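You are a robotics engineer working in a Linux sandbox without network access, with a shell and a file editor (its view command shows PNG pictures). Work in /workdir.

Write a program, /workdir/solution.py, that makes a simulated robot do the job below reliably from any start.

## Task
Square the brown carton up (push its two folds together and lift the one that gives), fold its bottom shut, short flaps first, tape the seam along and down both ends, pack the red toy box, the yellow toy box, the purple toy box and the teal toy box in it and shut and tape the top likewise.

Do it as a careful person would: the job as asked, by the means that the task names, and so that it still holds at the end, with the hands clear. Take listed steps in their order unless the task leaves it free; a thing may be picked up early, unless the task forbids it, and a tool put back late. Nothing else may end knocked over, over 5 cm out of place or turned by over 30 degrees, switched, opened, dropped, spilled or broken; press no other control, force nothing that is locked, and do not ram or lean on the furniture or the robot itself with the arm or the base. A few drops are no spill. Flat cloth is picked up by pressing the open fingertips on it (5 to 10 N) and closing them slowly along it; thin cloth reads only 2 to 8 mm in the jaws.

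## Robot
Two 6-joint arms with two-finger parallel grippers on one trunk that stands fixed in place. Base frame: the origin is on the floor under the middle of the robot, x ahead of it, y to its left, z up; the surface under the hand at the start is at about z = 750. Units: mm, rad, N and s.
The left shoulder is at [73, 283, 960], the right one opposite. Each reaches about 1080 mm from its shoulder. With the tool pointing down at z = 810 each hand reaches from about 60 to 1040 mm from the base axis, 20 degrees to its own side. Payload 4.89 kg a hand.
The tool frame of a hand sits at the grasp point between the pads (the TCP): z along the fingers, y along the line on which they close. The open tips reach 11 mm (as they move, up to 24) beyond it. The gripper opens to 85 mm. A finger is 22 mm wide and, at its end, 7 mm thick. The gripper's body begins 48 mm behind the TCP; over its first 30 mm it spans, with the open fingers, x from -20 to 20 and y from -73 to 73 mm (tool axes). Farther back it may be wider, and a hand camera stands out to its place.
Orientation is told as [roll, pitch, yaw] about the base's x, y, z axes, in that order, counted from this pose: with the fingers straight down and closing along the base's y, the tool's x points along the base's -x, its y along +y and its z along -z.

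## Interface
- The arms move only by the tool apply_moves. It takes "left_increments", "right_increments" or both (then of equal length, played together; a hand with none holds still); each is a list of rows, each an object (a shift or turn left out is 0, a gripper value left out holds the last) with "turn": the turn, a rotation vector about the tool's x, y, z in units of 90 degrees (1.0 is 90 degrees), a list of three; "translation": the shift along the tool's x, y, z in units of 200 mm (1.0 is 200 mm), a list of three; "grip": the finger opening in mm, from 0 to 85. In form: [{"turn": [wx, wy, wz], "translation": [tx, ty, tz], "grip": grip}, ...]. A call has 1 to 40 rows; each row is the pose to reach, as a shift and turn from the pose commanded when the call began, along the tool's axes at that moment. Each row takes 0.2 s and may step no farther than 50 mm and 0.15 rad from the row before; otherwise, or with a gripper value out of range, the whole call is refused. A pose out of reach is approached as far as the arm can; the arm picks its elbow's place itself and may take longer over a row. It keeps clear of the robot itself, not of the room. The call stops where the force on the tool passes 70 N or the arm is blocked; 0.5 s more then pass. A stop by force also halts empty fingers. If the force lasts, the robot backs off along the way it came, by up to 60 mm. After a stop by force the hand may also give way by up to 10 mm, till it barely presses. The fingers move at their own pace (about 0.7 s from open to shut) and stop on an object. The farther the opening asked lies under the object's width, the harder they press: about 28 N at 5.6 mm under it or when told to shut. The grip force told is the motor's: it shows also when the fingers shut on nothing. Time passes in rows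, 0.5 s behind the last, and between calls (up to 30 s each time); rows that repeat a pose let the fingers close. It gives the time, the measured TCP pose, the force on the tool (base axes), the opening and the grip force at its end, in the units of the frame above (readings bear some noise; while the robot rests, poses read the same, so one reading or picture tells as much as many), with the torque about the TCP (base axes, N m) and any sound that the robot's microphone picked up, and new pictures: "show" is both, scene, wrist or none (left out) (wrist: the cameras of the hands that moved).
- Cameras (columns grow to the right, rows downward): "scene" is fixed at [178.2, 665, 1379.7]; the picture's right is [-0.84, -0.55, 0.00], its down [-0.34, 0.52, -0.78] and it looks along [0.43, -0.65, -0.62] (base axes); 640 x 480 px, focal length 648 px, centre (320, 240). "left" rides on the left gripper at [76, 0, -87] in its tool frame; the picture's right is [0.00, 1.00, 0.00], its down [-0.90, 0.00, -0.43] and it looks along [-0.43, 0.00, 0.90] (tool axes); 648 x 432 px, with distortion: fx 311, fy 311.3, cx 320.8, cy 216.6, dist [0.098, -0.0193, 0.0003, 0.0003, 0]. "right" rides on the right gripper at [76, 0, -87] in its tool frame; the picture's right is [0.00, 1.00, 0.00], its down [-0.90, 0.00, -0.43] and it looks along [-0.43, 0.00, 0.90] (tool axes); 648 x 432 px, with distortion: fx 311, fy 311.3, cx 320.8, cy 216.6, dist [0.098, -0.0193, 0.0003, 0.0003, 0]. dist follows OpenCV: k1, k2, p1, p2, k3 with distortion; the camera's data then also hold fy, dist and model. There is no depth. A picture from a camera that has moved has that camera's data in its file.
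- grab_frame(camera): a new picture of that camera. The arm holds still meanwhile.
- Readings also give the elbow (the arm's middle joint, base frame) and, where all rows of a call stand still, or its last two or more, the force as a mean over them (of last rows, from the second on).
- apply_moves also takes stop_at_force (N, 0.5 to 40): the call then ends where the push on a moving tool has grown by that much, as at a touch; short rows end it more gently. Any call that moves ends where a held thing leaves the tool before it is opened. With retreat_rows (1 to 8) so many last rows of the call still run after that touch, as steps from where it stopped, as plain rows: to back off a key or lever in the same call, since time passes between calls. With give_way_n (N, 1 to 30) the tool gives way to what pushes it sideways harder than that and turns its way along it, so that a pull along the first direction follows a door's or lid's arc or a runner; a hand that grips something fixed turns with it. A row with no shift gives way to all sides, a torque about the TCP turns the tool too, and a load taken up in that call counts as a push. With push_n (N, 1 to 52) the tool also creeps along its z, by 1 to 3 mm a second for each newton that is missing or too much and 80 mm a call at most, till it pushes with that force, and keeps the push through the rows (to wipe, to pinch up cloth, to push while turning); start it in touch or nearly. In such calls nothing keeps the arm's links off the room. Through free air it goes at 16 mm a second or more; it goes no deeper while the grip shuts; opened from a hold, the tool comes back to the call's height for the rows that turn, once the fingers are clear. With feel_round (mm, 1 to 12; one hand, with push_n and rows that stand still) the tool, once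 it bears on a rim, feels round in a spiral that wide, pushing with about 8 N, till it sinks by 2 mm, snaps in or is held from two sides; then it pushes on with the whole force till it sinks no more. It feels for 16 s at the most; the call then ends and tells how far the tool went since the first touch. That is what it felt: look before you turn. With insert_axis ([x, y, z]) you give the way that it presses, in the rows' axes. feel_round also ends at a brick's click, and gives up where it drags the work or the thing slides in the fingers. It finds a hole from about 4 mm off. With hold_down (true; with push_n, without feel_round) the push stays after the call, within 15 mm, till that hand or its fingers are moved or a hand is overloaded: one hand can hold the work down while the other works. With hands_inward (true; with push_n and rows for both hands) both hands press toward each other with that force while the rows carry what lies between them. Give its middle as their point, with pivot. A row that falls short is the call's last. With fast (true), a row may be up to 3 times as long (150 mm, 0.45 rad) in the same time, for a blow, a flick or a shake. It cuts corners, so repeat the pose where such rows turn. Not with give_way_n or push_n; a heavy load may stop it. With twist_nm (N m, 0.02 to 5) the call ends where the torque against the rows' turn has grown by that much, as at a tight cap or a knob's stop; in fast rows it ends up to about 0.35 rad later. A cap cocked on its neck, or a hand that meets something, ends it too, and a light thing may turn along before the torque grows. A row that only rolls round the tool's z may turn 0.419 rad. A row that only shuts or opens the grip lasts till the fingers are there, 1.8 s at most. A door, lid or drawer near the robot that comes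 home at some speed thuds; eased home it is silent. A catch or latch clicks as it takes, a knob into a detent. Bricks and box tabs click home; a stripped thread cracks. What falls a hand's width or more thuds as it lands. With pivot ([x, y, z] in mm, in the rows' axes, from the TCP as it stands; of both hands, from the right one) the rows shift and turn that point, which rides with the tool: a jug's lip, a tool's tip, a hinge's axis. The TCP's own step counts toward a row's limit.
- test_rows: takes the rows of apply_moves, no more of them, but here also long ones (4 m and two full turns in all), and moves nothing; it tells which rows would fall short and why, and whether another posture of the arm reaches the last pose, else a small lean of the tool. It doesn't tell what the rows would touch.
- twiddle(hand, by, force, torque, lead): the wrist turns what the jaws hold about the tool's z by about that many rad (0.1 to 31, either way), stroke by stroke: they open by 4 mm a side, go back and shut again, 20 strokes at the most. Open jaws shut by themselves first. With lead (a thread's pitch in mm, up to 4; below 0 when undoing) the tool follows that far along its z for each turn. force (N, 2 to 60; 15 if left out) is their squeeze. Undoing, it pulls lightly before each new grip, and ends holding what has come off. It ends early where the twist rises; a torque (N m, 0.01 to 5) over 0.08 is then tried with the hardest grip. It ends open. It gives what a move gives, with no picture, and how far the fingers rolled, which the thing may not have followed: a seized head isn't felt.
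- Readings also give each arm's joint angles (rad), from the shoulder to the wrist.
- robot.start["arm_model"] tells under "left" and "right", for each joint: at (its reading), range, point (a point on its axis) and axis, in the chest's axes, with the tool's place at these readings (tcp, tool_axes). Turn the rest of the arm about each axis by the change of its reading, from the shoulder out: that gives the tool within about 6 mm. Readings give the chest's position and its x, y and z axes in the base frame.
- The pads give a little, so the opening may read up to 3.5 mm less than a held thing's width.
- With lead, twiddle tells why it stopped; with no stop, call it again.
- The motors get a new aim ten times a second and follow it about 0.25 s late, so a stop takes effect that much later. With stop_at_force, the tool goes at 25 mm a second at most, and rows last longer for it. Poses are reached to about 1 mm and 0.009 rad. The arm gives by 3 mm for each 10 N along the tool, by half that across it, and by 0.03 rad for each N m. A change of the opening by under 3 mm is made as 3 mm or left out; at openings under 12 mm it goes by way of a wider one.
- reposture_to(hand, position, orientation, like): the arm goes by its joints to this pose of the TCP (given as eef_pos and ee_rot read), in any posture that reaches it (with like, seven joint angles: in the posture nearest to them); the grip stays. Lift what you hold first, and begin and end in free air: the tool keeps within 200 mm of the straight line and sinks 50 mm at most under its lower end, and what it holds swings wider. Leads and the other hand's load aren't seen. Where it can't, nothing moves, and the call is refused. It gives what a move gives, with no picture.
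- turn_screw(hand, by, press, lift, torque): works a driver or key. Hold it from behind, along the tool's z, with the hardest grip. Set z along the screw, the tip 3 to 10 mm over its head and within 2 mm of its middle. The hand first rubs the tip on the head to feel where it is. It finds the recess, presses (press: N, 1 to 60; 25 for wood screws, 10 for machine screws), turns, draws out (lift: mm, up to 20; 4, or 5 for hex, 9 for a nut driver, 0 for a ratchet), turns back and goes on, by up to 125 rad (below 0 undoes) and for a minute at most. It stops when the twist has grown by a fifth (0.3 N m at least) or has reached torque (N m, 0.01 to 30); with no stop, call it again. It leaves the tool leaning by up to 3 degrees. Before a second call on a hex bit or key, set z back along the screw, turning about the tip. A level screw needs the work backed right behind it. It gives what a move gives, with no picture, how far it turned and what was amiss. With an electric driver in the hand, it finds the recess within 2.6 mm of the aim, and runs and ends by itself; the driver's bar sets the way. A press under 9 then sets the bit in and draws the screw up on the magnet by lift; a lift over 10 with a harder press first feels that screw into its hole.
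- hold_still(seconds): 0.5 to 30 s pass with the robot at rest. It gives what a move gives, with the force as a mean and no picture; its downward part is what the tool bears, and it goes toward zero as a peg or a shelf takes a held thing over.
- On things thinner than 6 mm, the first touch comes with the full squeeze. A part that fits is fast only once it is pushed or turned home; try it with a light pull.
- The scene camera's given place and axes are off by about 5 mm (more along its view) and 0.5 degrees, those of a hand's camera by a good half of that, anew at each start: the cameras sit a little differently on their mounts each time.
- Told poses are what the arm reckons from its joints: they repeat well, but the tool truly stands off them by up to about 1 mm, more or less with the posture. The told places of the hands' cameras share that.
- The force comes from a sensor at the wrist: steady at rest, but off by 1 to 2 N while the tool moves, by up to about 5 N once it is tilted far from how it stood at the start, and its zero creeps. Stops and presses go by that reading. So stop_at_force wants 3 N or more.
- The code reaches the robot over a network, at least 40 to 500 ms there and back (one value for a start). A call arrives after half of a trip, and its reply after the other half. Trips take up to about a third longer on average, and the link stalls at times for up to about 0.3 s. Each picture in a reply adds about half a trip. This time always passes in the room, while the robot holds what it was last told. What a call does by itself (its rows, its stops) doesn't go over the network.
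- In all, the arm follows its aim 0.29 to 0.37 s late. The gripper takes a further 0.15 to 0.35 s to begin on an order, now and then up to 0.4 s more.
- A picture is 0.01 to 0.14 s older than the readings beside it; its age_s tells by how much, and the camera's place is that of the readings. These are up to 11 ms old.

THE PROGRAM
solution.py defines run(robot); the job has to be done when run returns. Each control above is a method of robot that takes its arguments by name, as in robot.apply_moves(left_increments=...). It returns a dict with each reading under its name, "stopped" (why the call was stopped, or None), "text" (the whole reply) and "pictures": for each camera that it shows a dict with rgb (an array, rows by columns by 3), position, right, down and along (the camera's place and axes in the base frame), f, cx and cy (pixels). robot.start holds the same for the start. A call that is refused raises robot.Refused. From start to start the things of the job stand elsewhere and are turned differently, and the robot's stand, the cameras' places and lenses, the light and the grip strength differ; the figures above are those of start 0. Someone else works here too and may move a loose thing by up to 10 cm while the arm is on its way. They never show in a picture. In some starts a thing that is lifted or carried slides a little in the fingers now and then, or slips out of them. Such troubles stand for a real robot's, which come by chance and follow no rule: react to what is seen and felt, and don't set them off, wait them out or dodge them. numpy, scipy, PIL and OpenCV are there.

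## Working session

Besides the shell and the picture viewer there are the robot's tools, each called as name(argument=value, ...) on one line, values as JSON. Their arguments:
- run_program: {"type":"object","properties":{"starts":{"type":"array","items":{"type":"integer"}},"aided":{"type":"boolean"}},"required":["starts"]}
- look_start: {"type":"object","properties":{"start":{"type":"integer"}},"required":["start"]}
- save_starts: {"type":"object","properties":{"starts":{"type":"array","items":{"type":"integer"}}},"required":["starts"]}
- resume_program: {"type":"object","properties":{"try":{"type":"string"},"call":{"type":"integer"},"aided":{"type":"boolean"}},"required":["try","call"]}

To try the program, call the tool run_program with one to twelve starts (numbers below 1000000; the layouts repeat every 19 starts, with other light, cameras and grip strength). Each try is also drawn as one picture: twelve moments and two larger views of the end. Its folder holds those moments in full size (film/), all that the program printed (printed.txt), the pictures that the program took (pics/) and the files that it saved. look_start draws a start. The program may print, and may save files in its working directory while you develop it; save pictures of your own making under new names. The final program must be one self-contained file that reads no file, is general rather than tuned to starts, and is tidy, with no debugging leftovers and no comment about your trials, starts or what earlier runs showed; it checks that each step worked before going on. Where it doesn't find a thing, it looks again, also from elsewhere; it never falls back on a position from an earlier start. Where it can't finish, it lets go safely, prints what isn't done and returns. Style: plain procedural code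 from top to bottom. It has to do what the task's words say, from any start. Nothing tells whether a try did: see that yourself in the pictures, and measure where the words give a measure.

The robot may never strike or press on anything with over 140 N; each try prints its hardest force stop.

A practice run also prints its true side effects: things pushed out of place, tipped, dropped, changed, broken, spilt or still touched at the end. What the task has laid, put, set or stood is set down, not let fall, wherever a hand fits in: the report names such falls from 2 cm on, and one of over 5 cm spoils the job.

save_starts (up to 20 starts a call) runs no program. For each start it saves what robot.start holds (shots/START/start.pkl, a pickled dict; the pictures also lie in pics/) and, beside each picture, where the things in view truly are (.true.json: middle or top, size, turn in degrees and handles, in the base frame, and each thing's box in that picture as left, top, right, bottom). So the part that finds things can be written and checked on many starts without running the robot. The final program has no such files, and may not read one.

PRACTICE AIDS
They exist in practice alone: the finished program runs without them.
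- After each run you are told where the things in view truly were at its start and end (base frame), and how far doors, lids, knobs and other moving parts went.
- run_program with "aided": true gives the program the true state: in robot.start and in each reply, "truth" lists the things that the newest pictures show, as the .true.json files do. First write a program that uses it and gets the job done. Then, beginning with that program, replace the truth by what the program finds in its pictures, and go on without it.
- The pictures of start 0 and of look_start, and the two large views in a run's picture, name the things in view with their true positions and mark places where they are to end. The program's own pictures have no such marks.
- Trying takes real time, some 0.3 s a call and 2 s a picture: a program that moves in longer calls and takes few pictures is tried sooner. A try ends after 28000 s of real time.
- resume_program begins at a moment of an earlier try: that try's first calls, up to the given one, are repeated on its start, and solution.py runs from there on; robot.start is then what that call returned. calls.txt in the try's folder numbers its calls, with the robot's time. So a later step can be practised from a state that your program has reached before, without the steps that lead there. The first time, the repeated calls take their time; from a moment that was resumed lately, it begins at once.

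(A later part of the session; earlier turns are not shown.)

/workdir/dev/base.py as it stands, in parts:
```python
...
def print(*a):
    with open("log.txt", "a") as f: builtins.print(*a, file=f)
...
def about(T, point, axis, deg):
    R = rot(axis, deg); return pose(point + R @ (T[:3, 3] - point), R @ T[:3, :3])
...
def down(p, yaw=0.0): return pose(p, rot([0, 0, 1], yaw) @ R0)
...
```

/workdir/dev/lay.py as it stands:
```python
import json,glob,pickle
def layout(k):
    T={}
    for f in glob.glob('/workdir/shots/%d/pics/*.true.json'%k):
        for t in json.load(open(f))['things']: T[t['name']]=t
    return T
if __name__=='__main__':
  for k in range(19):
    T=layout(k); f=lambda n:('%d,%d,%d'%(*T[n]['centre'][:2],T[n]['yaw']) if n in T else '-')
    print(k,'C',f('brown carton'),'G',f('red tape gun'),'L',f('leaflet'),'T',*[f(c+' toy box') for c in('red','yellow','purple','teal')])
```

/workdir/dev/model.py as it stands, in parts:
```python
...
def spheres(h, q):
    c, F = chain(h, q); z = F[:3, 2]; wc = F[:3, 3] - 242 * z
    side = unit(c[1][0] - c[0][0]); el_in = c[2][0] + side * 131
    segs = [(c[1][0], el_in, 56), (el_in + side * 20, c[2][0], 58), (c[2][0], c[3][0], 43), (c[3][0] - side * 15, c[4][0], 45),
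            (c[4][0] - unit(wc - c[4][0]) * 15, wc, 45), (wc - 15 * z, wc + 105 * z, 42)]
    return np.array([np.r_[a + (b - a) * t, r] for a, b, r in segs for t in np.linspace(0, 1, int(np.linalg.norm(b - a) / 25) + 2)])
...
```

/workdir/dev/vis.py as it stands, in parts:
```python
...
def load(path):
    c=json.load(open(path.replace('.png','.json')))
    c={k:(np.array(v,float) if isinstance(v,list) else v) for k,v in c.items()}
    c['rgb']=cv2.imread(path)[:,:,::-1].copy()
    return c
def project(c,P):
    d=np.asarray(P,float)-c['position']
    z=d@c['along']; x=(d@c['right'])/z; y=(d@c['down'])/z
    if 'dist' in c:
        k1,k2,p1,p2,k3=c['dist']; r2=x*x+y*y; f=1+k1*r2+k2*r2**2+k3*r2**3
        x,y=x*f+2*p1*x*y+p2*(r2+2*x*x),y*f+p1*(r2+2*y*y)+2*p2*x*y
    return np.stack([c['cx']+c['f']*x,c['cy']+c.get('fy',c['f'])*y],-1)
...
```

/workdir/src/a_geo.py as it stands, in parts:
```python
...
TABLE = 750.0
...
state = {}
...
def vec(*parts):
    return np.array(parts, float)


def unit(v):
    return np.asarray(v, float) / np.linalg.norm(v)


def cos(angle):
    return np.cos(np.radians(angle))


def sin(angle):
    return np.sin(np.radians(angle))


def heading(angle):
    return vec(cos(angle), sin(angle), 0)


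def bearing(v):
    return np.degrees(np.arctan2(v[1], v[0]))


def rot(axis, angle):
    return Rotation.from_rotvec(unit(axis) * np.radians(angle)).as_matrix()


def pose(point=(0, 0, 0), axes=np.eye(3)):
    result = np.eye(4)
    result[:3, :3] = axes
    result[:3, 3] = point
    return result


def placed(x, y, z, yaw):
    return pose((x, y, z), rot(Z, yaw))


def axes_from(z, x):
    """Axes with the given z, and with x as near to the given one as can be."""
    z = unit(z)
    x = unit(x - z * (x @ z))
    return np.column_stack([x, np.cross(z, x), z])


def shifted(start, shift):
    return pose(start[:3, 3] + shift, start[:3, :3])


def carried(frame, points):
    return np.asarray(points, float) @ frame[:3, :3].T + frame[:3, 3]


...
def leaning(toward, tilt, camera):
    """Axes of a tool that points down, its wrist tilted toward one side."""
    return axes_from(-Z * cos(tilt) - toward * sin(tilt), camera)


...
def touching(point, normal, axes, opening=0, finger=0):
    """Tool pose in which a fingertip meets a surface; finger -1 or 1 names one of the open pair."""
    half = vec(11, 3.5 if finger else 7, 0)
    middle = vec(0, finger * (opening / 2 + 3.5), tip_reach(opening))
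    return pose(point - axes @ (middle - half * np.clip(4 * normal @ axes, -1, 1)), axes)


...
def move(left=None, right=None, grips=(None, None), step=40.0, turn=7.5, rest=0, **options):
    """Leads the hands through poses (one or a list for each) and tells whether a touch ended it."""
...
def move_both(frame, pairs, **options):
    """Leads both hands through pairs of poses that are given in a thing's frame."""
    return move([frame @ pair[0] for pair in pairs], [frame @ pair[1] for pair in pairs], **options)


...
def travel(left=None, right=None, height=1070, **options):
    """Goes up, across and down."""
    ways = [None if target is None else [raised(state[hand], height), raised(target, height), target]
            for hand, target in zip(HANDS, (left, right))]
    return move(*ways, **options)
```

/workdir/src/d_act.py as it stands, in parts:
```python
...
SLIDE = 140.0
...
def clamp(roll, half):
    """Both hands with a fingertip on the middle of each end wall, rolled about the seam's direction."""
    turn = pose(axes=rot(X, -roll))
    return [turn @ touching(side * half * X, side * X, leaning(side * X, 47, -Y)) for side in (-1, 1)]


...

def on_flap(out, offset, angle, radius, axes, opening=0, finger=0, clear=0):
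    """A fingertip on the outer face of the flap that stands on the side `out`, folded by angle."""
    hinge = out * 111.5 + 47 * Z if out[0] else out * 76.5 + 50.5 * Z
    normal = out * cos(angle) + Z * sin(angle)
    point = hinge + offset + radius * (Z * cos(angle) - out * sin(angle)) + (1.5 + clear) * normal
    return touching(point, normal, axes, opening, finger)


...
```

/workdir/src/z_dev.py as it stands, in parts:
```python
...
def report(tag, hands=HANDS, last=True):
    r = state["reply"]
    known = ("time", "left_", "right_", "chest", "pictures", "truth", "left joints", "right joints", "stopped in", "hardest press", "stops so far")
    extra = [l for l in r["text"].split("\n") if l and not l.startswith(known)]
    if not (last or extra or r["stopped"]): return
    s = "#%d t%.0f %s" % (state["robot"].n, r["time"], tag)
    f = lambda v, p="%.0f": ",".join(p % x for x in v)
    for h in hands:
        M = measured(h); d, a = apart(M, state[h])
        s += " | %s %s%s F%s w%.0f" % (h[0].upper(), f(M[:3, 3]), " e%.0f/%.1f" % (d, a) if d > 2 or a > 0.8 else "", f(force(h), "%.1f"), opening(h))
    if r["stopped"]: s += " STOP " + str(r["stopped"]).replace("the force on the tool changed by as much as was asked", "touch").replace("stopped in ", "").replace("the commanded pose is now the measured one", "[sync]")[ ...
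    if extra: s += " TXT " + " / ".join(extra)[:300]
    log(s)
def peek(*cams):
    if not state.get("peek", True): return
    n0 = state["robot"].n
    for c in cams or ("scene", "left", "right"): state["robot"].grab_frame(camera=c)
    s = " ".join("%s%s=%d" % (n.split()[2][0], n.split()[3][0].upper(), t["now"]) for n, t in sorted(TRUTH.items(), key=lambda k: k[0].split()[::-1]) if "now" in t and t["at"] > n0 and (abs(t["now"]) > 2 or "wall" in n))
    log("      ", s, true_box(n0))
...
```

View /workdir/view/a.png

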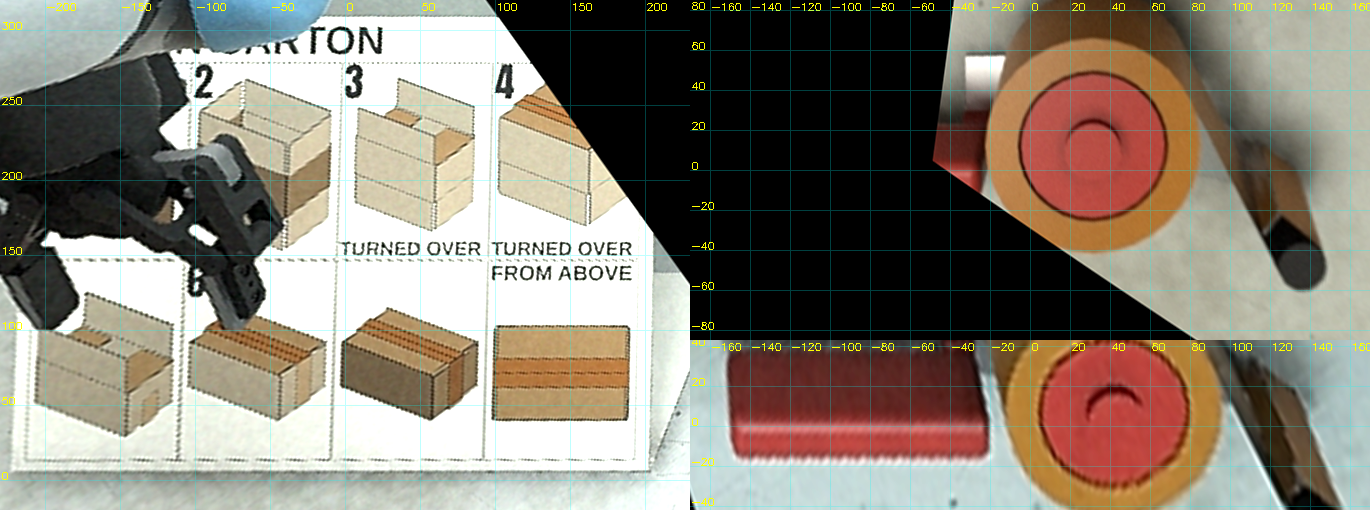

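```bash
cd /workdir/src && cat > b_see.py <<'E'
# ---------------------------------------------------------------- shapes

def block(low, high):
    return np.array(list(itertools.product(*zip(low, high))), float)


def disc(middle, radius):
    return np.array([middle + radius * heading(a) for a in range(0, 360, 15)])


def hinge(out):
    """Middle of the upper flap's hinge on the carton's side `out`."""
    return out * 111.5 + 47 * Z if out[0] else out * 76.5 + 50.5 * Z


def carton_shape(short=0, long=0, legs=True):
    """Walls and flaps, the upper flaps folded by these angles; legs: it stands on its other flaps."""
    parts = [] if legs else [block((-112, -77, -53), (112, 77, -50))]
    for out, angle, width in ((X, short, 71), (-X, short, 71), (Y, long, 106), (-Y, long, 106)):
        top, along = hinge(out), np.cross(Z, out)
        foot = top * vec(1, 1, -1)
        edges = [(top, foot, width + 6), (top, top + 75 * (Z * cos(angle) - out * sin(angle)), width)]
        if legs:
            edges.append((foot, foot - 75 * Z, width))
        parts += [np.array([end + side * half * along for end in (a, b) for side in (-1, 1)]) for a, b, half in edges]
    return parts


def tube_shape(angle):
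    """The carton lying open on a long wall, about the middle of its walls."""
    slant = vec(77 * cos(angle), 0, 77 * sin(angle))
    ring = [-111 * X - slant, 111 * X - slant, 111 * X + slant, -111 * X + slant]
    return [np.array([p + y * Y for p in (ring[i - 1], ring[i]) for y in (-125, 125)]) for i in range(4)]


FLAT_SHAPE = [block((-185, -125.5, 0), (185, 125.5, 7))]
TOY_SHAPE = [block((-26, -48, -20), (26, 48, 20))]
GUN_SHAPE = [disc(vec(31, 10, 27), 37), block((-153, -27, -15), (-34, -7, 15))]
LEAFLET_SLOPE = unit(vec(0, 136, 265))

# hue from, hue to, least and most saturation
COLOURS = {"red": (-18, 13, 0.25, 1), "yellow": (39, 58, 0.36, 1), "purple": (245, 290, 0.2, 1),
           "teal": (165, 198, 0.24, 1), "card": (20, 39, 0.28, 1), "tape": (18, 38, 0.6, 1), "print": (20, 42, 0.16, 1)}
TOYS = ("red", "yellow", "purple", "teal")


# ---------------------------------------------------------------- seeing

def colour_cast(image):
    """The camera's colour of the grey that fills most of a wide view."""
    level = image.sum(2) + 1
    shares = image / level[..., None]
    lit = (level > np.percentile(level, 35)) & (level < 740)
    grey = np.median(shares[lit], 0)
    for _ in range(3):
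        grey = np.median(shares[lit & (np.abs(shares - grey).max(2) < 0.02)], 0)
    return 3 * grey


def view_from(picture, camera):
    lens = np.array([[picture["f"], 0, picture["cx"]], [0, picture.get("fy", picture["f"]), picture["cy"]], [0, 0, 1]])
    image = np.asarray(picture["rgb"], np.float32)
    if picture.get("dist") is not None:
        image = cv2.undistort(image, lens, np.asarray(picture["dist"], float))
    image = cv2.GaussianBlur(image, (0, 0), 0.8)
    if camera not in state["casts"]:
        state["casts"][camera] = colour_cast(image)
    hue, saturation, value = cv2.split(cv2.cvtColor((image / state["casts"][camera]).astype(np.float32), cv2.COLOR_RGB2HSV))
    value /= np.percentile(value, 70)
    axes = np.column_stack([picture["right"], picture["down"], picture["along"]])
    place = pose(picture["position"], axes) @ pose(state["mounts"].get(camera, np.zeros(3)))
    hidden = (value < 0.12) | ((value < 0.5) & (saturation < 0.25))
    return {"camera": place, "lens": lens, "hue": (hue + 60) % 360 - 60, "saturation": saturation, "seen": ~hidden}


def grab(camera):
    return view_from(state["robot"].grab_frame(camera=camera)["pictures"][camera], camera)


def pixels(view, points):
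    rays = (points - view["camera"][:3, 3]) @ view["camera"][:3, :3] @ view["lens"].T
    return rays[..., :2] / np.maximum(rays[..., 2:], 10)


def point_at(view, pixel, height):
    ray = view["camera"][:3, :3] @ np.linalg.solve(view["lens"], [*pixel, 1])
    return view["camera"][:3, 3] + ray * (height - view["camera"][2, 3]) / min(ray[2], -0.05)


def coloured(view, colour):
    low, high, pale, strong = COLOURS[colour]
    mask = (view["hue"] > low) & (view["hue"] < high) & (view["saturation"] > pale) & (view["saturation"] <= strong)
    return (mask & view["seen"]).astype(np.uint8)


def patches(view, colour):
    """A colour's mask, with the print on the toy boxes filled in, and the middles of its largest patches."""
    mask = cv2.morphologyEx(coloured(view, colour), cv2.MORPH_OPEN, np.ones((2, 2), np.uint8), anchor=(0, 0))
    mask = np.roll(mask, (1, 1), (0, 1)) & coloured(view, colour)
    count, labels, stats, middles = cv2.connectedComponentsWithStats(cv2.dilate(mask, np.ones((5, 5), np.uint8)))
    largest = [i for i in 1 + np.argsort(-stats[1:, cv2.CC_STAT_AREA])[:4] if stats[i, cv2.CC_STAT_AREA] > 150]
    if colour in TOYS:
        for i in largest:
            cv2.fillConvexPoly(mask, cv2.convexHull(cv2.findNonZero(mask * (labels == i))), 1)
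    return mask, [middles[i] for i in largest]


def outline(view, frame, shape, corner, size):
    canvas = np.zeros(size[::-1], np.uint8)
    for part in shape:
        points = np.clip(pixels(view, carried(frame, part)) - corner, -2000, 2000)
        cv2.fillConvexPoly(canvas, cv2.convexHull(np.round(points * 16).astype(np.int32)), 255, cv2.LINE_AA, 4)
    return canvas


def match(view, mask, frame, shape):
    """How well a shape covers the mask, from 0 to 1; what is hidden or out of the picture counts a little against it."""
    edge = 200
    size = (mask.shape[1] + 2 * edge, mask.shape[0] + 2 * edge)
    drawn = outline(view, frame, shape, (-edge, -edge), size) > 127
    inside = drawn[edge:-edge, edge:-edge]
    ring = cv2.dilate(inside.astype(np.uint8), np.ones((13, 13), np.uint8)) > 0
    shown = (inside & view["seen"]).sum()
    return (inside & (mask > 0)).sum() / (shown + (ring & ~inside & (mask > 0)).sum() + 0.6 * (drawn.sum() - shown) + 1)


def fit(view, mask, model, start, steps):
    """Adjusts a model's numbers till its outline lies on the mask; model(numbers) gives a frame and a shape."""
    frame, shape = model(start)
    spots = pixels(view, carried(frame, np.vstack(shape)))
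    limit = np.array(mask.shape[::-1])
    low = np.clip(spots.min(0) - 45, 0, limit - 2).astype(int)
    high = np.clip(spots.max(0) + 45, low + 2, limit).astype(int)
    weights = cv2.GaussianBlur((2.0 * mask - 1) * (view["seen"] | (mask > 0)), (0, 0), 1.2)[low[1]:high[1], low[0]:high[0]]

    def cost(numbers):
        return -np.vdot(outline(view, *model(numbers), low, tuple(high - low)), weights)

    for scale in (1, 0.3):
        simplex = start + np.vstack([np.zeros(len(steps)), scale * np.diag(steps)])
        start = minimize(cost, start, method="Nelder-Mead", options={"initial_simplex": simplex, "xatol": 0.05, "fatol": 1e9, "maxfev": 250}).x
    return start, match(view, mask, *model(start))


def find(view, colour, shape, height, yaws, anchor=np.zeros(3)):
    """The best place of a shape in a view, as (match, frame); anchor: the middle of its largest patch of colour."""
    mask, middles = patches(view, colour)
    best = (0.0, None)
    for middle in middles:
        point = point_at(view, middle, height + anchor[2])
        guesses = [np.r_[(point - rot(Z, yaw) @ anchor)[:2], yaw] for yaw in yaws]
        guess = max(guesses, key=lambda g: match(view, mask, placed(g[0], g[1], height, g[2]), shape))
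        (x, y, yaw), quality = fit(view, mask, lambda n: (placed(n[0], n[1], height, n[2]), shape), guess, (12, 12, 6))
        if quality > best[0] and 100 < x < 1200 and abs(y) < 900:
            best = (quality, placed(x, y, height, yaw))
    return best


def find_flat(view):
    return find(view, "card", FLAT_SHAPE, TABLE, range(-165, -10, 15))


def find_toy(view, colour):
    return find(view, colour, TOY_SHAPE, TABLE + 20, range(0, 180, 15))


def find_gun(view):
    return find(view, "red", GUN_SHAPE, TABLE + 29, range(-180, 180, 15), vec(31, 10, 27))


def find_leaflet(views):
    """The leaflet's frame, from its two rows of four brown drawings on white."""
    def on_sheet(spots):
        return np.array([x * X - 96 * Y + up * LEAFLET_SLOPE for x, up in spots])

    columns = (-156, -52, 52, 156)
    drawn = on_sheet([(x + dx, up) for x in columns for dx in (-25, 0, 25) for up in (55, 85, 190, 215, 235)])
    blank = on_sheet([(x, up) for x in range(-200, 201, 25) for up in (15, 140, 280)]
                     + [(x, up) for x in (-206, 206) for up in range(40, 260, 25)])

    def best_of(xs, ys, yaws, blur):
        maps = [np.pad(cv2.GaussianBlur(coloured(view, "print") * 1.0, (0, 0), blur), 1) for view in views]
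        places = np.array([(x, y, TABLE) for x in xs for y in ys])
        results = []
        for yaw in yaws:
            score = 0
            for view, brown in zip(views, maps):
                for spots, weight in ((drawn, 1), (blank, -1.5)):
                    at = np.round(pixels(view, places[:, None] + spots @ rot(Z, yaw).T)).astype(int) + 1
                    score += weight * brown[at[..., 1].clip(0, brown.shape[0] - 1), at[..., 0].clip(0, brown.shape[1] - 1)].mean(1)
            results.append((score.max(), *places[score.argmax(), :2], yaw))
        return max(results)

    _, x, y, yaw = best_of(range(500, 1150, 15), range(-500, 400, 15), range(-140, -9, 7), 3)
    near = np.arange(-18, 19, 3)
    quality, x, y, yaw = best_of(x + near, y + near, yaw + near / 3, 1.5)
    return quality, placed(x, y, TABLE, yaw)


E
cat > ../dev/v1.py <<'E'
import pickle,json,time,sys
exec(open('/workdir/src/a_geo.py').read()+open('/workdir/src/b_see.py').read())
from lay import layout
out={}
for k in range(19):
    s=pickle.load(open('/workdir/shots/%d/start.pkl'%k,'rb')); state.update(casts={},mounts={}); T=layout(k); t0=time.time()
    W={c:view_from(p,c) for c,p in s['pictures'].items()}; line='%d'%k; out[k]={}
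    def show(n,name,res,off=0,per=180):
        global line
        q,F=max(res,key=lambda r:r[0])
        if F is None: line+=' | %s none'%n; return
        out[k][n]=F; yaw=bearing(F[:3,0]); line+=' | %s %.2f '%(n,q)
        if name in T:
            t=T[name]; p=np.array(t['centre'])+off*heading(t['yaw']); line+='e%.0f,%.0f,%.0f'%(*(F[:2,3]-p[:2]),(yaw-t['yaw']+per/2)%per-per/2)
            out[k][n]=placed(p[0],p[1],F[2,3],t['yaw'])
        else: line+='@%.0f,%.0f,%.0f'%(*F[:2,3],yaw)
    show('flat','brown carton',[find_flat(v) for v in W.values()],75)
    show('gun','red tape gun',[find_gun(v) for v in W.values()],per=360)
    show('leaflet','leaflet',[find_leaflet(list(W.values()))])
    for c in TOYS: show(c,c+' toy box',[find_toy(v,c) for v in W.values()])
    print(line.replace('yellow','y').replace('purple','p'),'%.0fs'%(time.time()-t0),flush=True)
pickle.dump(out,open('layouts.pkl','wb'))
E
cd ../dev; python3 v1.py
```

```text
0 | flat 0.95 e-14,5,-0 | gun 0.83 e-14,24,2 | leaflet 1.51 e-8,2,1 | red 0.98 e-12,6,1 | y 0.97 e-12,7,-1 | p 0.95 e-7,2,-1 | teal 0.94 e-13,8,1 2s
1 | flat 0.97 e15,-19,2 | gun 0.82 e25,-23,2 | leaflet 1.65 e9,2,1 | red 0.95 e8,-6,1 | y 0.97 e5,1,-0 | p 0.99 e9,-5,-0 | teal 0.98 e8,-10,1 2s
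2 | flat 0.97 e-6,4,1 | gun 0.57 @554,-683,85 | leaflet 1.42 @806,-278,-88 | red 0.97 e-8,-1,0 | y 0.90 e-2,3,2 | p 0.94 e-3,-1,0 | teal 0.97 e-1,2,1 3s
3 | flat 0.97 e-2,-4,0 | gun 0.68 @1006,-426,31 | leaflet 1.48 e3,-3,0 | red 0.98 e-0,-5,-0 | y 0.97 e-1,-3,-1 | p 0.97 e-3,-0,-1 | teal 0.96 e-1,-1,-1 3s
4 | flat 0.95 @402,-214,-56 | gun 0.83 e-11,-2,-0 | leaflet 1.50 e-5,2,0 | red 0.97 e-16,-1,-1 | y 0.94 e-15,-2,-1 | p 0.95 e3,1,-0 | teal 0.88 e-18,-0,3 2s
5 | flat 0.97 e-6,7,-0 | gun 0.51 @307,67,-98 | leaflet 1.71 e-4,3,2 | red 0.98 e-6,11,-0 | y 0.99 e6,-3,-0 | p 0.97 e6,-1,0 | teal 0.96 e2,-0,-1 2s
6 | flat 0.93 e1,-4,1 | gun 0.55 @326,49,120 | leaflet 1.46 e5,-2,1 | red 0.95 e-2,-2,-1 | y 0.95 e-2,-2,1 | p 0.98 e2,-5,-0 | teal 0.94 e-3,-1,-2 2s
7 | flat 0.97 e3,2,-0 | gun 0.87 e6,12,-0 | leaflet 1.52 e2,2,3 | red 0.98 e2,2,-1 | y 0.21 e-15,-15,-85 | p 0.96 e1,-2,-0 | teal 0.96 e2,0,-0 3s
8 | flat 0.97 @387,-178,-89 | gun 0.66 @473,-482,-155 | leaflet 1.68 e1,3,1 | red 0.98 e1,7,-0 | y 0.96 e-3,9,1 | p 0.96 e0,10,-1 | teal 0.97 e1,-3,0 3s
9 | flat 0.98 @386,-133,-97 | gun 0.59 @679,172,125 | leaflet 1.48 e-3,9,0 | red 0.99 e-3,24,1 | y 0.98 e-8,24,0 | p 0.94 e-5,22,2 | teal 0.97 e-5,26,2 2s
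10 | flat 0.98 @361,-245,-82 | gun 0.62 e-142,562,-107 | leaflet 1.94 e5,-3,2 | red 0.99 e9,10,-2 | y 0.98 e12,11,-1 | p 0.94 e-4,-3,-1 | teal 0.97 e-6,-1,0 2s
11 | flat 0.98 @585,-183,-81 | gun 0.66 @582,-476,-156 | leaflet 1.48 e12,0,1 | red 0.99 e12,15,-0 | y 0.98 e13,19,-1 | p 0.98 e13,17,1 | teal 0.93 e16,18,-3 2s
12 | flat 0.99 e7,-30,-0 | gun 0.58 @590,151,-134 | leaflet 1.04 e-2,-10,0 | red 0.98 e-2,3,0 | y 0.98 e-2,-1,0 | p 0.95 e4,-20,-1 | teal 0.97 e4,-20,-2 2s
13 | flat 0.83 @421,-139,-80 | gun 0.43 e60,9,150 | leaflet 1.35 e-1,-7,-0 | red 0.39 e54,-614,-86 | y 0.93 e-9,-11,2 | p 0.95 e5,-5,1 | teal 0.66 e-13,19,-78 2s
14 | flat 0.97 e1,-2,-0 | gun 0.62 @612,-641,-166 | leaflet 1.39 @866,-338,-90 | red 0.98 e1,1,-0 | y 0.96 e-11,-5,1 | p 0.95 e-13,-8,0 | teal 0.93 e2,-0,0 3s
15 | flat 0.98 e10,-1,1 | gun 0.56 @554,-633,80 | leaflet 1.24 e9,2,0 | red 0.96 e7,-1,-1 | y 0.98 e6,0,-1 | p 0.94 e-1,2,0 | teal 0.98 e-2,-0,1 2s
16 | flat 0.96 e1,-2,0 | gun 0.80 e3,2,-0 | leaflet 1.23 e-1,-2,2 | red 0.94 e3,-0,0 | y 0.96 e3,-2,0 | p 0.98 e1,-1,1 | teal 0.95 e1,-1,-1 2s
17 | flat 0.97 e10,8,1 | gun 0.83 @584,-619,11 | leaflet 1.48 @854,-221,-96 | red 0.98 e3,-2,1 | y 0.49 e-38,15,9 | p 0.96 e7,3,0 | teal 0.96 e5,2,0 3s
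18 | flat 0.97 e3,12,1 | gun 0.66 @524,-475,-150 | leaflet 1.30 e5,3,1 | red 0.99 e2,13,0 | y 0.94 e-1,15,1 | p 0.95 e0,1,1 | teal 0.96 e2,17,2 3s
```

```bash
cd /workdir/src && cat > c_arm.py <<'E'
# ---------------------------------------------------------------- room for the arms

def balls(start, end, radius, count):
    return np.c_[np.linspace(start, end, count), np.full(count, radius)]


def moved_balls(frame, spheres):
    return np.c_[carried(frame, spheres[:, :3]), spheres[:, 3]]


def gap(a, b):
    return (cdist(a[:, :3], b[:, :3]) - a[:, 3:] - b[:, 3]).min()


def gap_to_block(spheres, frame, half):
    beyond = np.abs((spheres[:, :3] - frame[:3, 3]) @ frame[:3, :3]) - half
    return (np.linalg.norm(np.maximum(beyond, 0), axis=1) + np.minimum(beyond.max(1), 0) - spheres[:, 3]).min()


HAND_BALLS = np.array([(0, side * y, z, r) for y, z, r in ((20, 0, 16), (40, -25, 20), (52, -65, 22), (20, -62, 24)) for side in (-1, 1)]
                      + [(0, 0, -112, 40), (0, 0, -145, 41), (-42, 0, -100, 25), (82, 0, -101, 27), (54, 0, -117, 22)], float)
GUN_BALLS = np.vstack([balls((139, -50, -16), (139, -50, 16), 14, 3), balls((-140, -17, 0), (-40, -17, 0), 20, 5),
                       [np.r_[vec(31, 10, 0) + 26 * heading(a), 33] for a in range(0, 360, 60)], [(100, -25, 0, 26)]])


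def arm_at(hand, tool, load=None):
    """The arm as a heap of balls, and the room (in mm, or the like) that it has to its limits and to the robot."""
    mirror = vec(1, -1 if hand == "left" else 1, 1)
    base, pointing, camera = vec(60, -420, 960), tool[:3, 2] * mirror, tool[:3, 0] * mirror
    wrist = tool[:3, 3] * mirror - 242 * pointing
    swing = bearing(wrist - base) - np.degrees(np.arcsin(min(1, 134 / np.linalg.norm((wrist - base)[:2]))))
    ahead, inward = heading(swing), heading(swing + 90)
    pitch = np.degrees(np.arctan2(-pointing @ ahead, -pointing[2]))
    link = ahead * cos(pitch) - Z * sin(pitch)
    knuckle = wrist - 100 * link
    out, up = (knuckle - base) @ ahead, knuckle[2] - base[2]
    span = np.hypot(out, up)
    bend = np.degrees(np.arccos(np.clip((span ** 2 - 425 ** 2 - 392 ** 2) / (2 * 425 * 392), -1, 1)))
    slant = np.degrees(np.arctan2(out, up) - np.arctan2(392 * sin(bend), 425 + 392 * cos(bend)))
    elbow = base + 425 * (ahead * sin(slant) + Z * cos(slant))
    roll = np.degrees(np.arccos(np.clip(-camera @ link, -1, 1)))
    sideways = np.degrees(np.arcsin(np.clip(abs(pointing @ inward), 0, 1)))
    mirror = np.r_[mirror, 1]
    upper = np.vstack([balls(base + 138 * inward, elbow + 138 * inward, 56, 9), balls(base - 140 * Z, base, 65, 3)]) * mirror
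    fore = np.vstack([balls(elbow + 120 * inward, elbow, 58, 3), balls(elbow, knuckle - 127 * inward, 43, 9),
                      balls(knuckle - 142 * inward, knuckle, 52, 4)]) * mirror
    end = np.vstack([np.vstack([balls(knuckle, wrist, 48, 3), balls(wrist, wrist + 105 * pointing, 42, 3)]) * mirror,
                     moved_balls(tool, HAND_BALLS)] + ([] if load is None else [load]))
    free = np.vstack([fore, end])
    mast = (np.hypot(free[:, 0] + 20, free[:, 1]) - free[:, 3] - 90).min()
    room = min(gap(end, upper), mast + 15, (158 - bend) * 6, 815 - span, (80 - sideways) * 5, (170 - roll) * 4)
    state["why"] = dict(own=gap(end, upper), mast=mast + 15, elbow=(158 - bend) * 6, far=815 - span, side=(80 - sideways) * 5, roll=(170 - roll) * 4)  #D
    return np.vstack([upper, free]), room


def room_at(left, right, things, gun=None):
    """The least room that the arms have in these poses; things: (frame, half size) of what stands about."""
    a, room_a = arm_at("left", left)
    why = {"L" + k: v for k, v in state["why"].items()}  #D
    b, room_b = arm_at("right", right, None if gun is None else moved_balls(gun, GUN_BALLS))
    why.update({"R" + k: v for k, v in state["why"].items()}, arms=gap(a, b))  #D
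    both = np.vstack([a[12:], b[12:]])
    why.update({"thing%d" % i: gap_to_block(both, *t) + 10 for i, t in enumerate(things)}); state["why"] = min(why, key=why.get)  #D
    return min([room_a, room_b, gap(a, b)] + [gap_to_block(both, *thing) + 10 for thing in things])


E
python3 - <<'E'
s=open('/workdir/src/d_act.py').read()
a=s.index('def on_flap'); 
s=s[:a]+'''def on_flap(out, offset, angle, radius, axes, clear, opening=0, finger=0):
    """A fingertip on the outer face of the flap that stands on the side `out`, folded by angle."""
    normal = out * cos(angle) + Z * sin(angle)
    point = hinge(out) + offset + radius * (Z * cos(angle) - out * sin(angle)) + (1.5 + clear) * normal
    return touching(point, normal, axes, opening, finger)


def on_left_flap(angle, clear=0):
    """The open left hand: one finger folds the left flap, the other comes down on the right one."""
    return on_flap(-X, -20 * Y, angle, np.interp(angle, (0, 90), (56, 65.5)), leaning(X, 0, -Y), clear, 85, -1)


def on_right_flap(angle, clear=0):
    return on_flap(X, 36 * Y, angle, 44, leaning(X, 25, -Y), clear)


def on_far_flap(angle, clear=0):
    return on_flap(Y, 72 * X, angle, 50, leaning(X, 25, -Y), clear)


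def on_near_flap(angle, clear=0):
    return on_flap(-Y, -30 * X, angle, 50, leaning(-X, 25, -Y), clear)


def fold_flaps(box):
    """Folds both short flaps in, then both long ones, which keep the short ones down."""
    travel(box @ shifted(on_left_flap(0, 16), 45 * Z), box @ shifted(on_right_flap(0, 16), 55 * Z), grips=(85, 0), tag="over short")
    move_both(box, [(on_left_flap(0, 16), on_right_flap(0, 16))], step=15, tag="down")
    pairs = [(on_left_flap(a), on_right_flap(min(92, 1.5 * a))) for a in np.linspace(0, 90, 13)]
    move_both(box, pairs, step=10, rest=2, tag="short"); peek()  #D
    way = [shifted(on_right_flap(92), vec(25, 0, 110)), shifted(on_far_flap(0, 14), 55 * Z), on_far_flap(0, 14)]
    move(right=[box @ p for p in way], step=20, tag="to far"); peek()  #D
    move(right=[box @ on_far_flap(a) for a in np.linspace(0, 62, 7)], step=10, rest=2, tag="far"); peek()  #D
    move(left=box @ shifted(on_left_flap(90), 110 * Z), step=15, tag="left up"); peek()  #D
    move(box @ shifted(on_near_flap(0, 14), 55 * Z), box @ on_far_flap(80), grips=(0, None), step=20, tag="to near")
    move(left=box @ on_near_flap(0, 14), step=15, tag="down")
    move_both(box, [(on_near_flap(a), on_far_flap(max(80, a))) for a in np.linspace(0, 91, 10)], step=10, rest=2, tag="near"); peek()  #D
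    pairs = [(on_near_flap(a), on_far_flap(a)) for a in (75, 60, 45, 30)]
    move_both(box, pairs + [[shifted(p, 80 * Z) for p in pairs[-1]]], step=15, tag="let go"); peek()  #D


# ---------------------------------------------------------------- taping

ROLLER = vec(139, -50, 0)
LID = 53.0


def gun_grasp(tilt=35):
    """The tool in the gun's frame. It leans back, as the gun's weight would turn it in the jaws anyway."""
    turn = rot(Y, -tilt)
    return pose(vec(-50, -17, -14) + turn @ vec(-8, 0, 21), turn @ leaning(X, 0, -X))


def gun_at(along, height, angle):
    """The gun with its roller at this place of the seam; angle: of the handle over the way it goes."""
    forward = -vec(cos(angle), 0, sin(angle))
    axes = np.column_stack([forward, np.cross(Y, forward), Y])
    return pose(vec(along, 0, LID + height) - axes @ ROLLER, axes)


def straddle(along, height):
    """The open left hand with a fingertip on each long flap."""
    return touching(vec(along, 0, LID + height), Z, leaning(heading(210), 30, heading(210)), 85)


'''
s=s.replace("    middle = vec(0, finger","    middle = vec(0, finger")
open('/workdir/src/d_act.py','w').write(s)
E
cat > e_plan.py <<'E'
# ---------------------------------------------------------------- choosing places

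LYING, STANDING, UPRIGHT = TABLE + 78, TABLE + 126, TABLE + 53


def at_height(frame, height):
    return shifted(frame, Z * (height - frame[2, 3]))


def obstacles(toys=True):
    leaflet = state["leaflet"] @ pose(-96 * Y + 150 * LEAFLET_SLOPE, axes_from(LEAFLET_SLOPE, X))
    things = [(leaflet, vec(210, 4, 152)), (state["gun"] @ pose(45 * X), vec(110, 62, 29)), (state["gun"] @ pose((-93, -17, 0)), vec(62, 12, 18))]
    return things + [(state["toys"][name], vec(26, 48, 20)) for name in TOYS if toys]


def ground_room(box, depth, flat):
    """Room round a carton of this half depth; the table is known to be there between the things on it."""
    rim = np.vstack([np.linspace(a, b, 8) for a, b in itertools.combinations(block((-113, -depth, 0), (113, depth, 0))[::2], 2)])
    rim = np.c_[carried(at_height(box, TABLE + 15), rim), np.zeros(len(rim))]
    things = obstacles()
    known = [carried(frame, block(-half, half)) for frame, half in things] + [carried(flat, FLAT_SHAPE[0])]
    sides = ConvexHull(np.vstack(known)[:, :2]).equations
    feet = carried(box, block((-113, -78, 0), (113, 78, 0)))[:, :2]
    overhang = (feet @ sides[:, :2].T + sides[:, 2]).max()
    return min([gap_to_block(rim, *thing) + 10 for thing in things] + [30 - 2 * overhang])


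def turn_room(start, end, roll, quarter):
    things = obstacles()
    poses = [[start @ p for p in clamp(roll, 150)], [end @ p for p in clamp(roll + quarter, 150)]]
    return min(room_at(*pair, things) for pair in poses)


def best_roll(start, end, quarter):
    """The hands' first roll that leaves most room for a turn of the carton, as (room, roll)."""
    rolls = (-35, -45, -25, -55) if quarter else (15, 0, 30, -15, 45, -30)
    return max(((min(turn_room(start, end, roll, quarter), 60), roll) for roll in rolls), key=lambda option: option[0])


def work_room(place, enough):
    """The room for folding and taping at this place; gives up once it is under `enough`."""
    grasp, room = gun_grasp(37), 60
    for height in (STANDING, UPRIGHT):
        box, things = at_height(place, height), obstacles(height == STANDING)
        for hold, gun in ((68, gun_at(-135, -62, 88)), (68, gun_at(-100, 20, 88)), (-50, gun_at(135, -62, 42))):
            room = min(room, room_at(box @ straddle(hold, 0), box @ gun @ grasp, things[:1] + things[3:], box @ gun))
            if room < enough:
                return room
        for left, right in ((on_left_flap(0, 16), on_right_flap(0, 16)), (on_left_flap(90), on_far_flap(0, 14))):
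            room = min(room, room_at(box @ left, box @ right, things) + 15)
        room = min(room, best_roll(box, box, 0)[0])
    return room


def flip_room(place, enough):
    lying = at_height(place, LYING)
    room = best_roll(lying, at_height(place, UPRIGHT), 90)[0]
    return room if room < enough else min(room, best_roll(at_height(place, STANDING), lying, 90)[0])


def best_place(flat, yaws, depth, arms_room):
    """The place near the flat carton where the carton and the arms have most room."""
    best = (-1e9, None)
    shifts = sorted(itertools.product(range(-160, 161, 20), repeat=2), key=lambda shift: np.hypot(*shift))
    for (dx, dy), yaw in itertools.product(shifts, yaws):
        place = placed(flat[0, 3] + dx, flat[1, 3] + dy, TABLE, yaw)
        room = min(ground_room(place, depth, flat), 45)
        if room > best[0]:
            room = min(room, arms_room(place, best[0]))
        if room > best[0]:
            best = (room, place)
        if best[0] >= 45:
            break
    return best


def plan_places(flat):
    state["flip place"] = best_place(flat, (-90, -80, -100, -70, -110), 130, flip_room)[1]
    state["work place"] = best_place(flat, (-130, -120, -140, -150, -160), 80, work_room)[1]


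E
cat > ../dev/p7.py <<'E'
import pickle,time,glob
exec(''.join(open(f).read() for f in sorted(glob.glob('/workdir/src/[a-e]_*.py'))))
L=pickle.load(open('layouts.pkl','rb'))
G={2:(516,-671),3:(1016,-428),5:(466,-521),6:(466,-471),8:(416,-521),9:(416,-521),11:(516,-521),12:(466,-421),14:(566,-671),15:(516,-621),17:(566,-621),18:(466,-521)}
def setup(k):
    l=L[k]; state.update(leaflet=l['leaflet'],toys={c:l[c] for c in TOYS},gun=placed(*G[k],779,55 if k==3 else 10) if k in G else l['gun']); return l['flat']
f=lambda r:'%.0f@%.0f,%.0f,%.0f'%(r[0],*r[1][:2,3],bearing(r[1][:3,0]))
if __name__=='__main__':
  for k in range(19):
    flat=setup(k); t0=time.time()
    F=best_place(flat,(-90,-80,-100,-70,-110),130,flip_room); W=best_place(flat,(-130,-120,-140,-150,-160),80,work_room)
    tube=at_height(flat@pose((-185+SLIDE+105-50,0,0)),LYING)
    work_room(W[1],W[0]+.01); why=state['why']
    print(k,'flat',f((0,flat)),'F',f(F),'W',f(W),why,'g%.0f'%ground_room(W[1],80,flat),'first %.0f %d'%best_roll(tube,at_height(F[1],STANDING),90),'carry %.0f %d'%best_roll(at_height(F[1],UPRIGHT),at_height(W[1],UPRIGHT),0),'%.0fs'%(time.time()-t0),flush=True)
E
cd ../dev; python3 p7.py
```

```text
0 flat 0@514,-285,-95 F 24@454,-225,-90 W 26@514,-285,-120 arms g75 first 9 -45 carry 28 0 7s
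1 flat 0@487,-235,-90 F 36@487,-155,-90 W 26@487,-255,-120 arms g58 first 26 -25 carry 32 30 5s
2 flat 0@475,-345,-82 F 24@535,-285,-70 W 26@515,-305,-120 arms g75 first 24 -25 carry 28 15 6s
3 flat 0@794,-224,-75 F 17@674,-184,-70 W -14@634,-144,-140 Rfar g-2 first 15 -45 carry -4 -30 8s
4 flat 0@402,-214,-56 F 16@322,-174,-70 W 26@482,-194,-120 arms g46 first 24 -25 carry 23 15 7s
5 flat 0@468,-220,-71 F 20@448,-120,-80 W 26@468,-260,-120 arms g55 first 11 -35 carry 19 15 6s
6 flat 0@507,-129,-92 F 20@467,-109,-70 W 26@467,-129,-120 arms g78 first 24 -35 carry 25 30 6s
7 flat 0@481,-172,-74 F 32@461,-112,-70 W 26@461,-232,-120 arms g46 first 9 -35 carry 30 15 5s
8 flat 0@387,-178,-89 F 39@407,-118,-70 W 19@467,-218,-120 Relbow g41 first 3 -25 carry 19 15 6s
9 flat 0@386,-133,-97 F 45@426,-113,-70 W 26@506,-13,-150 arms g35 first -43 -25 carry 30 -15 4s
10 flat 0@361,-245,-82 F 22@421,-205,-70 W 8@421,-145,-120 Rown g11 first 24 -25 carry 8 30 8s
11 flat 0@585,-183,-81 F 20@545,-43,-80 W 26@545,-183,-120 arms g74 first 24 -25 carry 22 0 7s
12 flat 0@461,-99,-69 F 21@461,-59,-70 W 26@421,61,-120 Relbow g34 first 24 -25 carry 26 45 8s
13 flat 0@421,-139,-80 F 21@501,-19,-80 W 26@401,-119,-120 arms g89 first 24 -25 carry 23 45 10s
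14 flat 0@537,-335,-90 F 31@537,-295,-90 W 24@537,-215,-120 Relbow g24 first 26 -25 carry 27 45 5s
15 flat 0@540,-320,-55 F 24@560,-220,-90 W 26@540,-320,-120 arms g102 first 25 -25 carry 25 15 6s
16 flat 0@794,-213,-41 F 16@734,-153,-80 W -11@634,-133,-150 thing0 g-7 first -30 -55 carry -11 -30 7s
17 flat 0@495,-306,-96 F 30@595,-246,-100 W 26@495,-286,-120 arms g50 first 32 -45 carry 49 15 5s
18 flat 0@432,-182,-101 F 38@392,-162,-70 W 26@432,-182,-120 arms g94 first -15 -25 carry 35 30 5s
```

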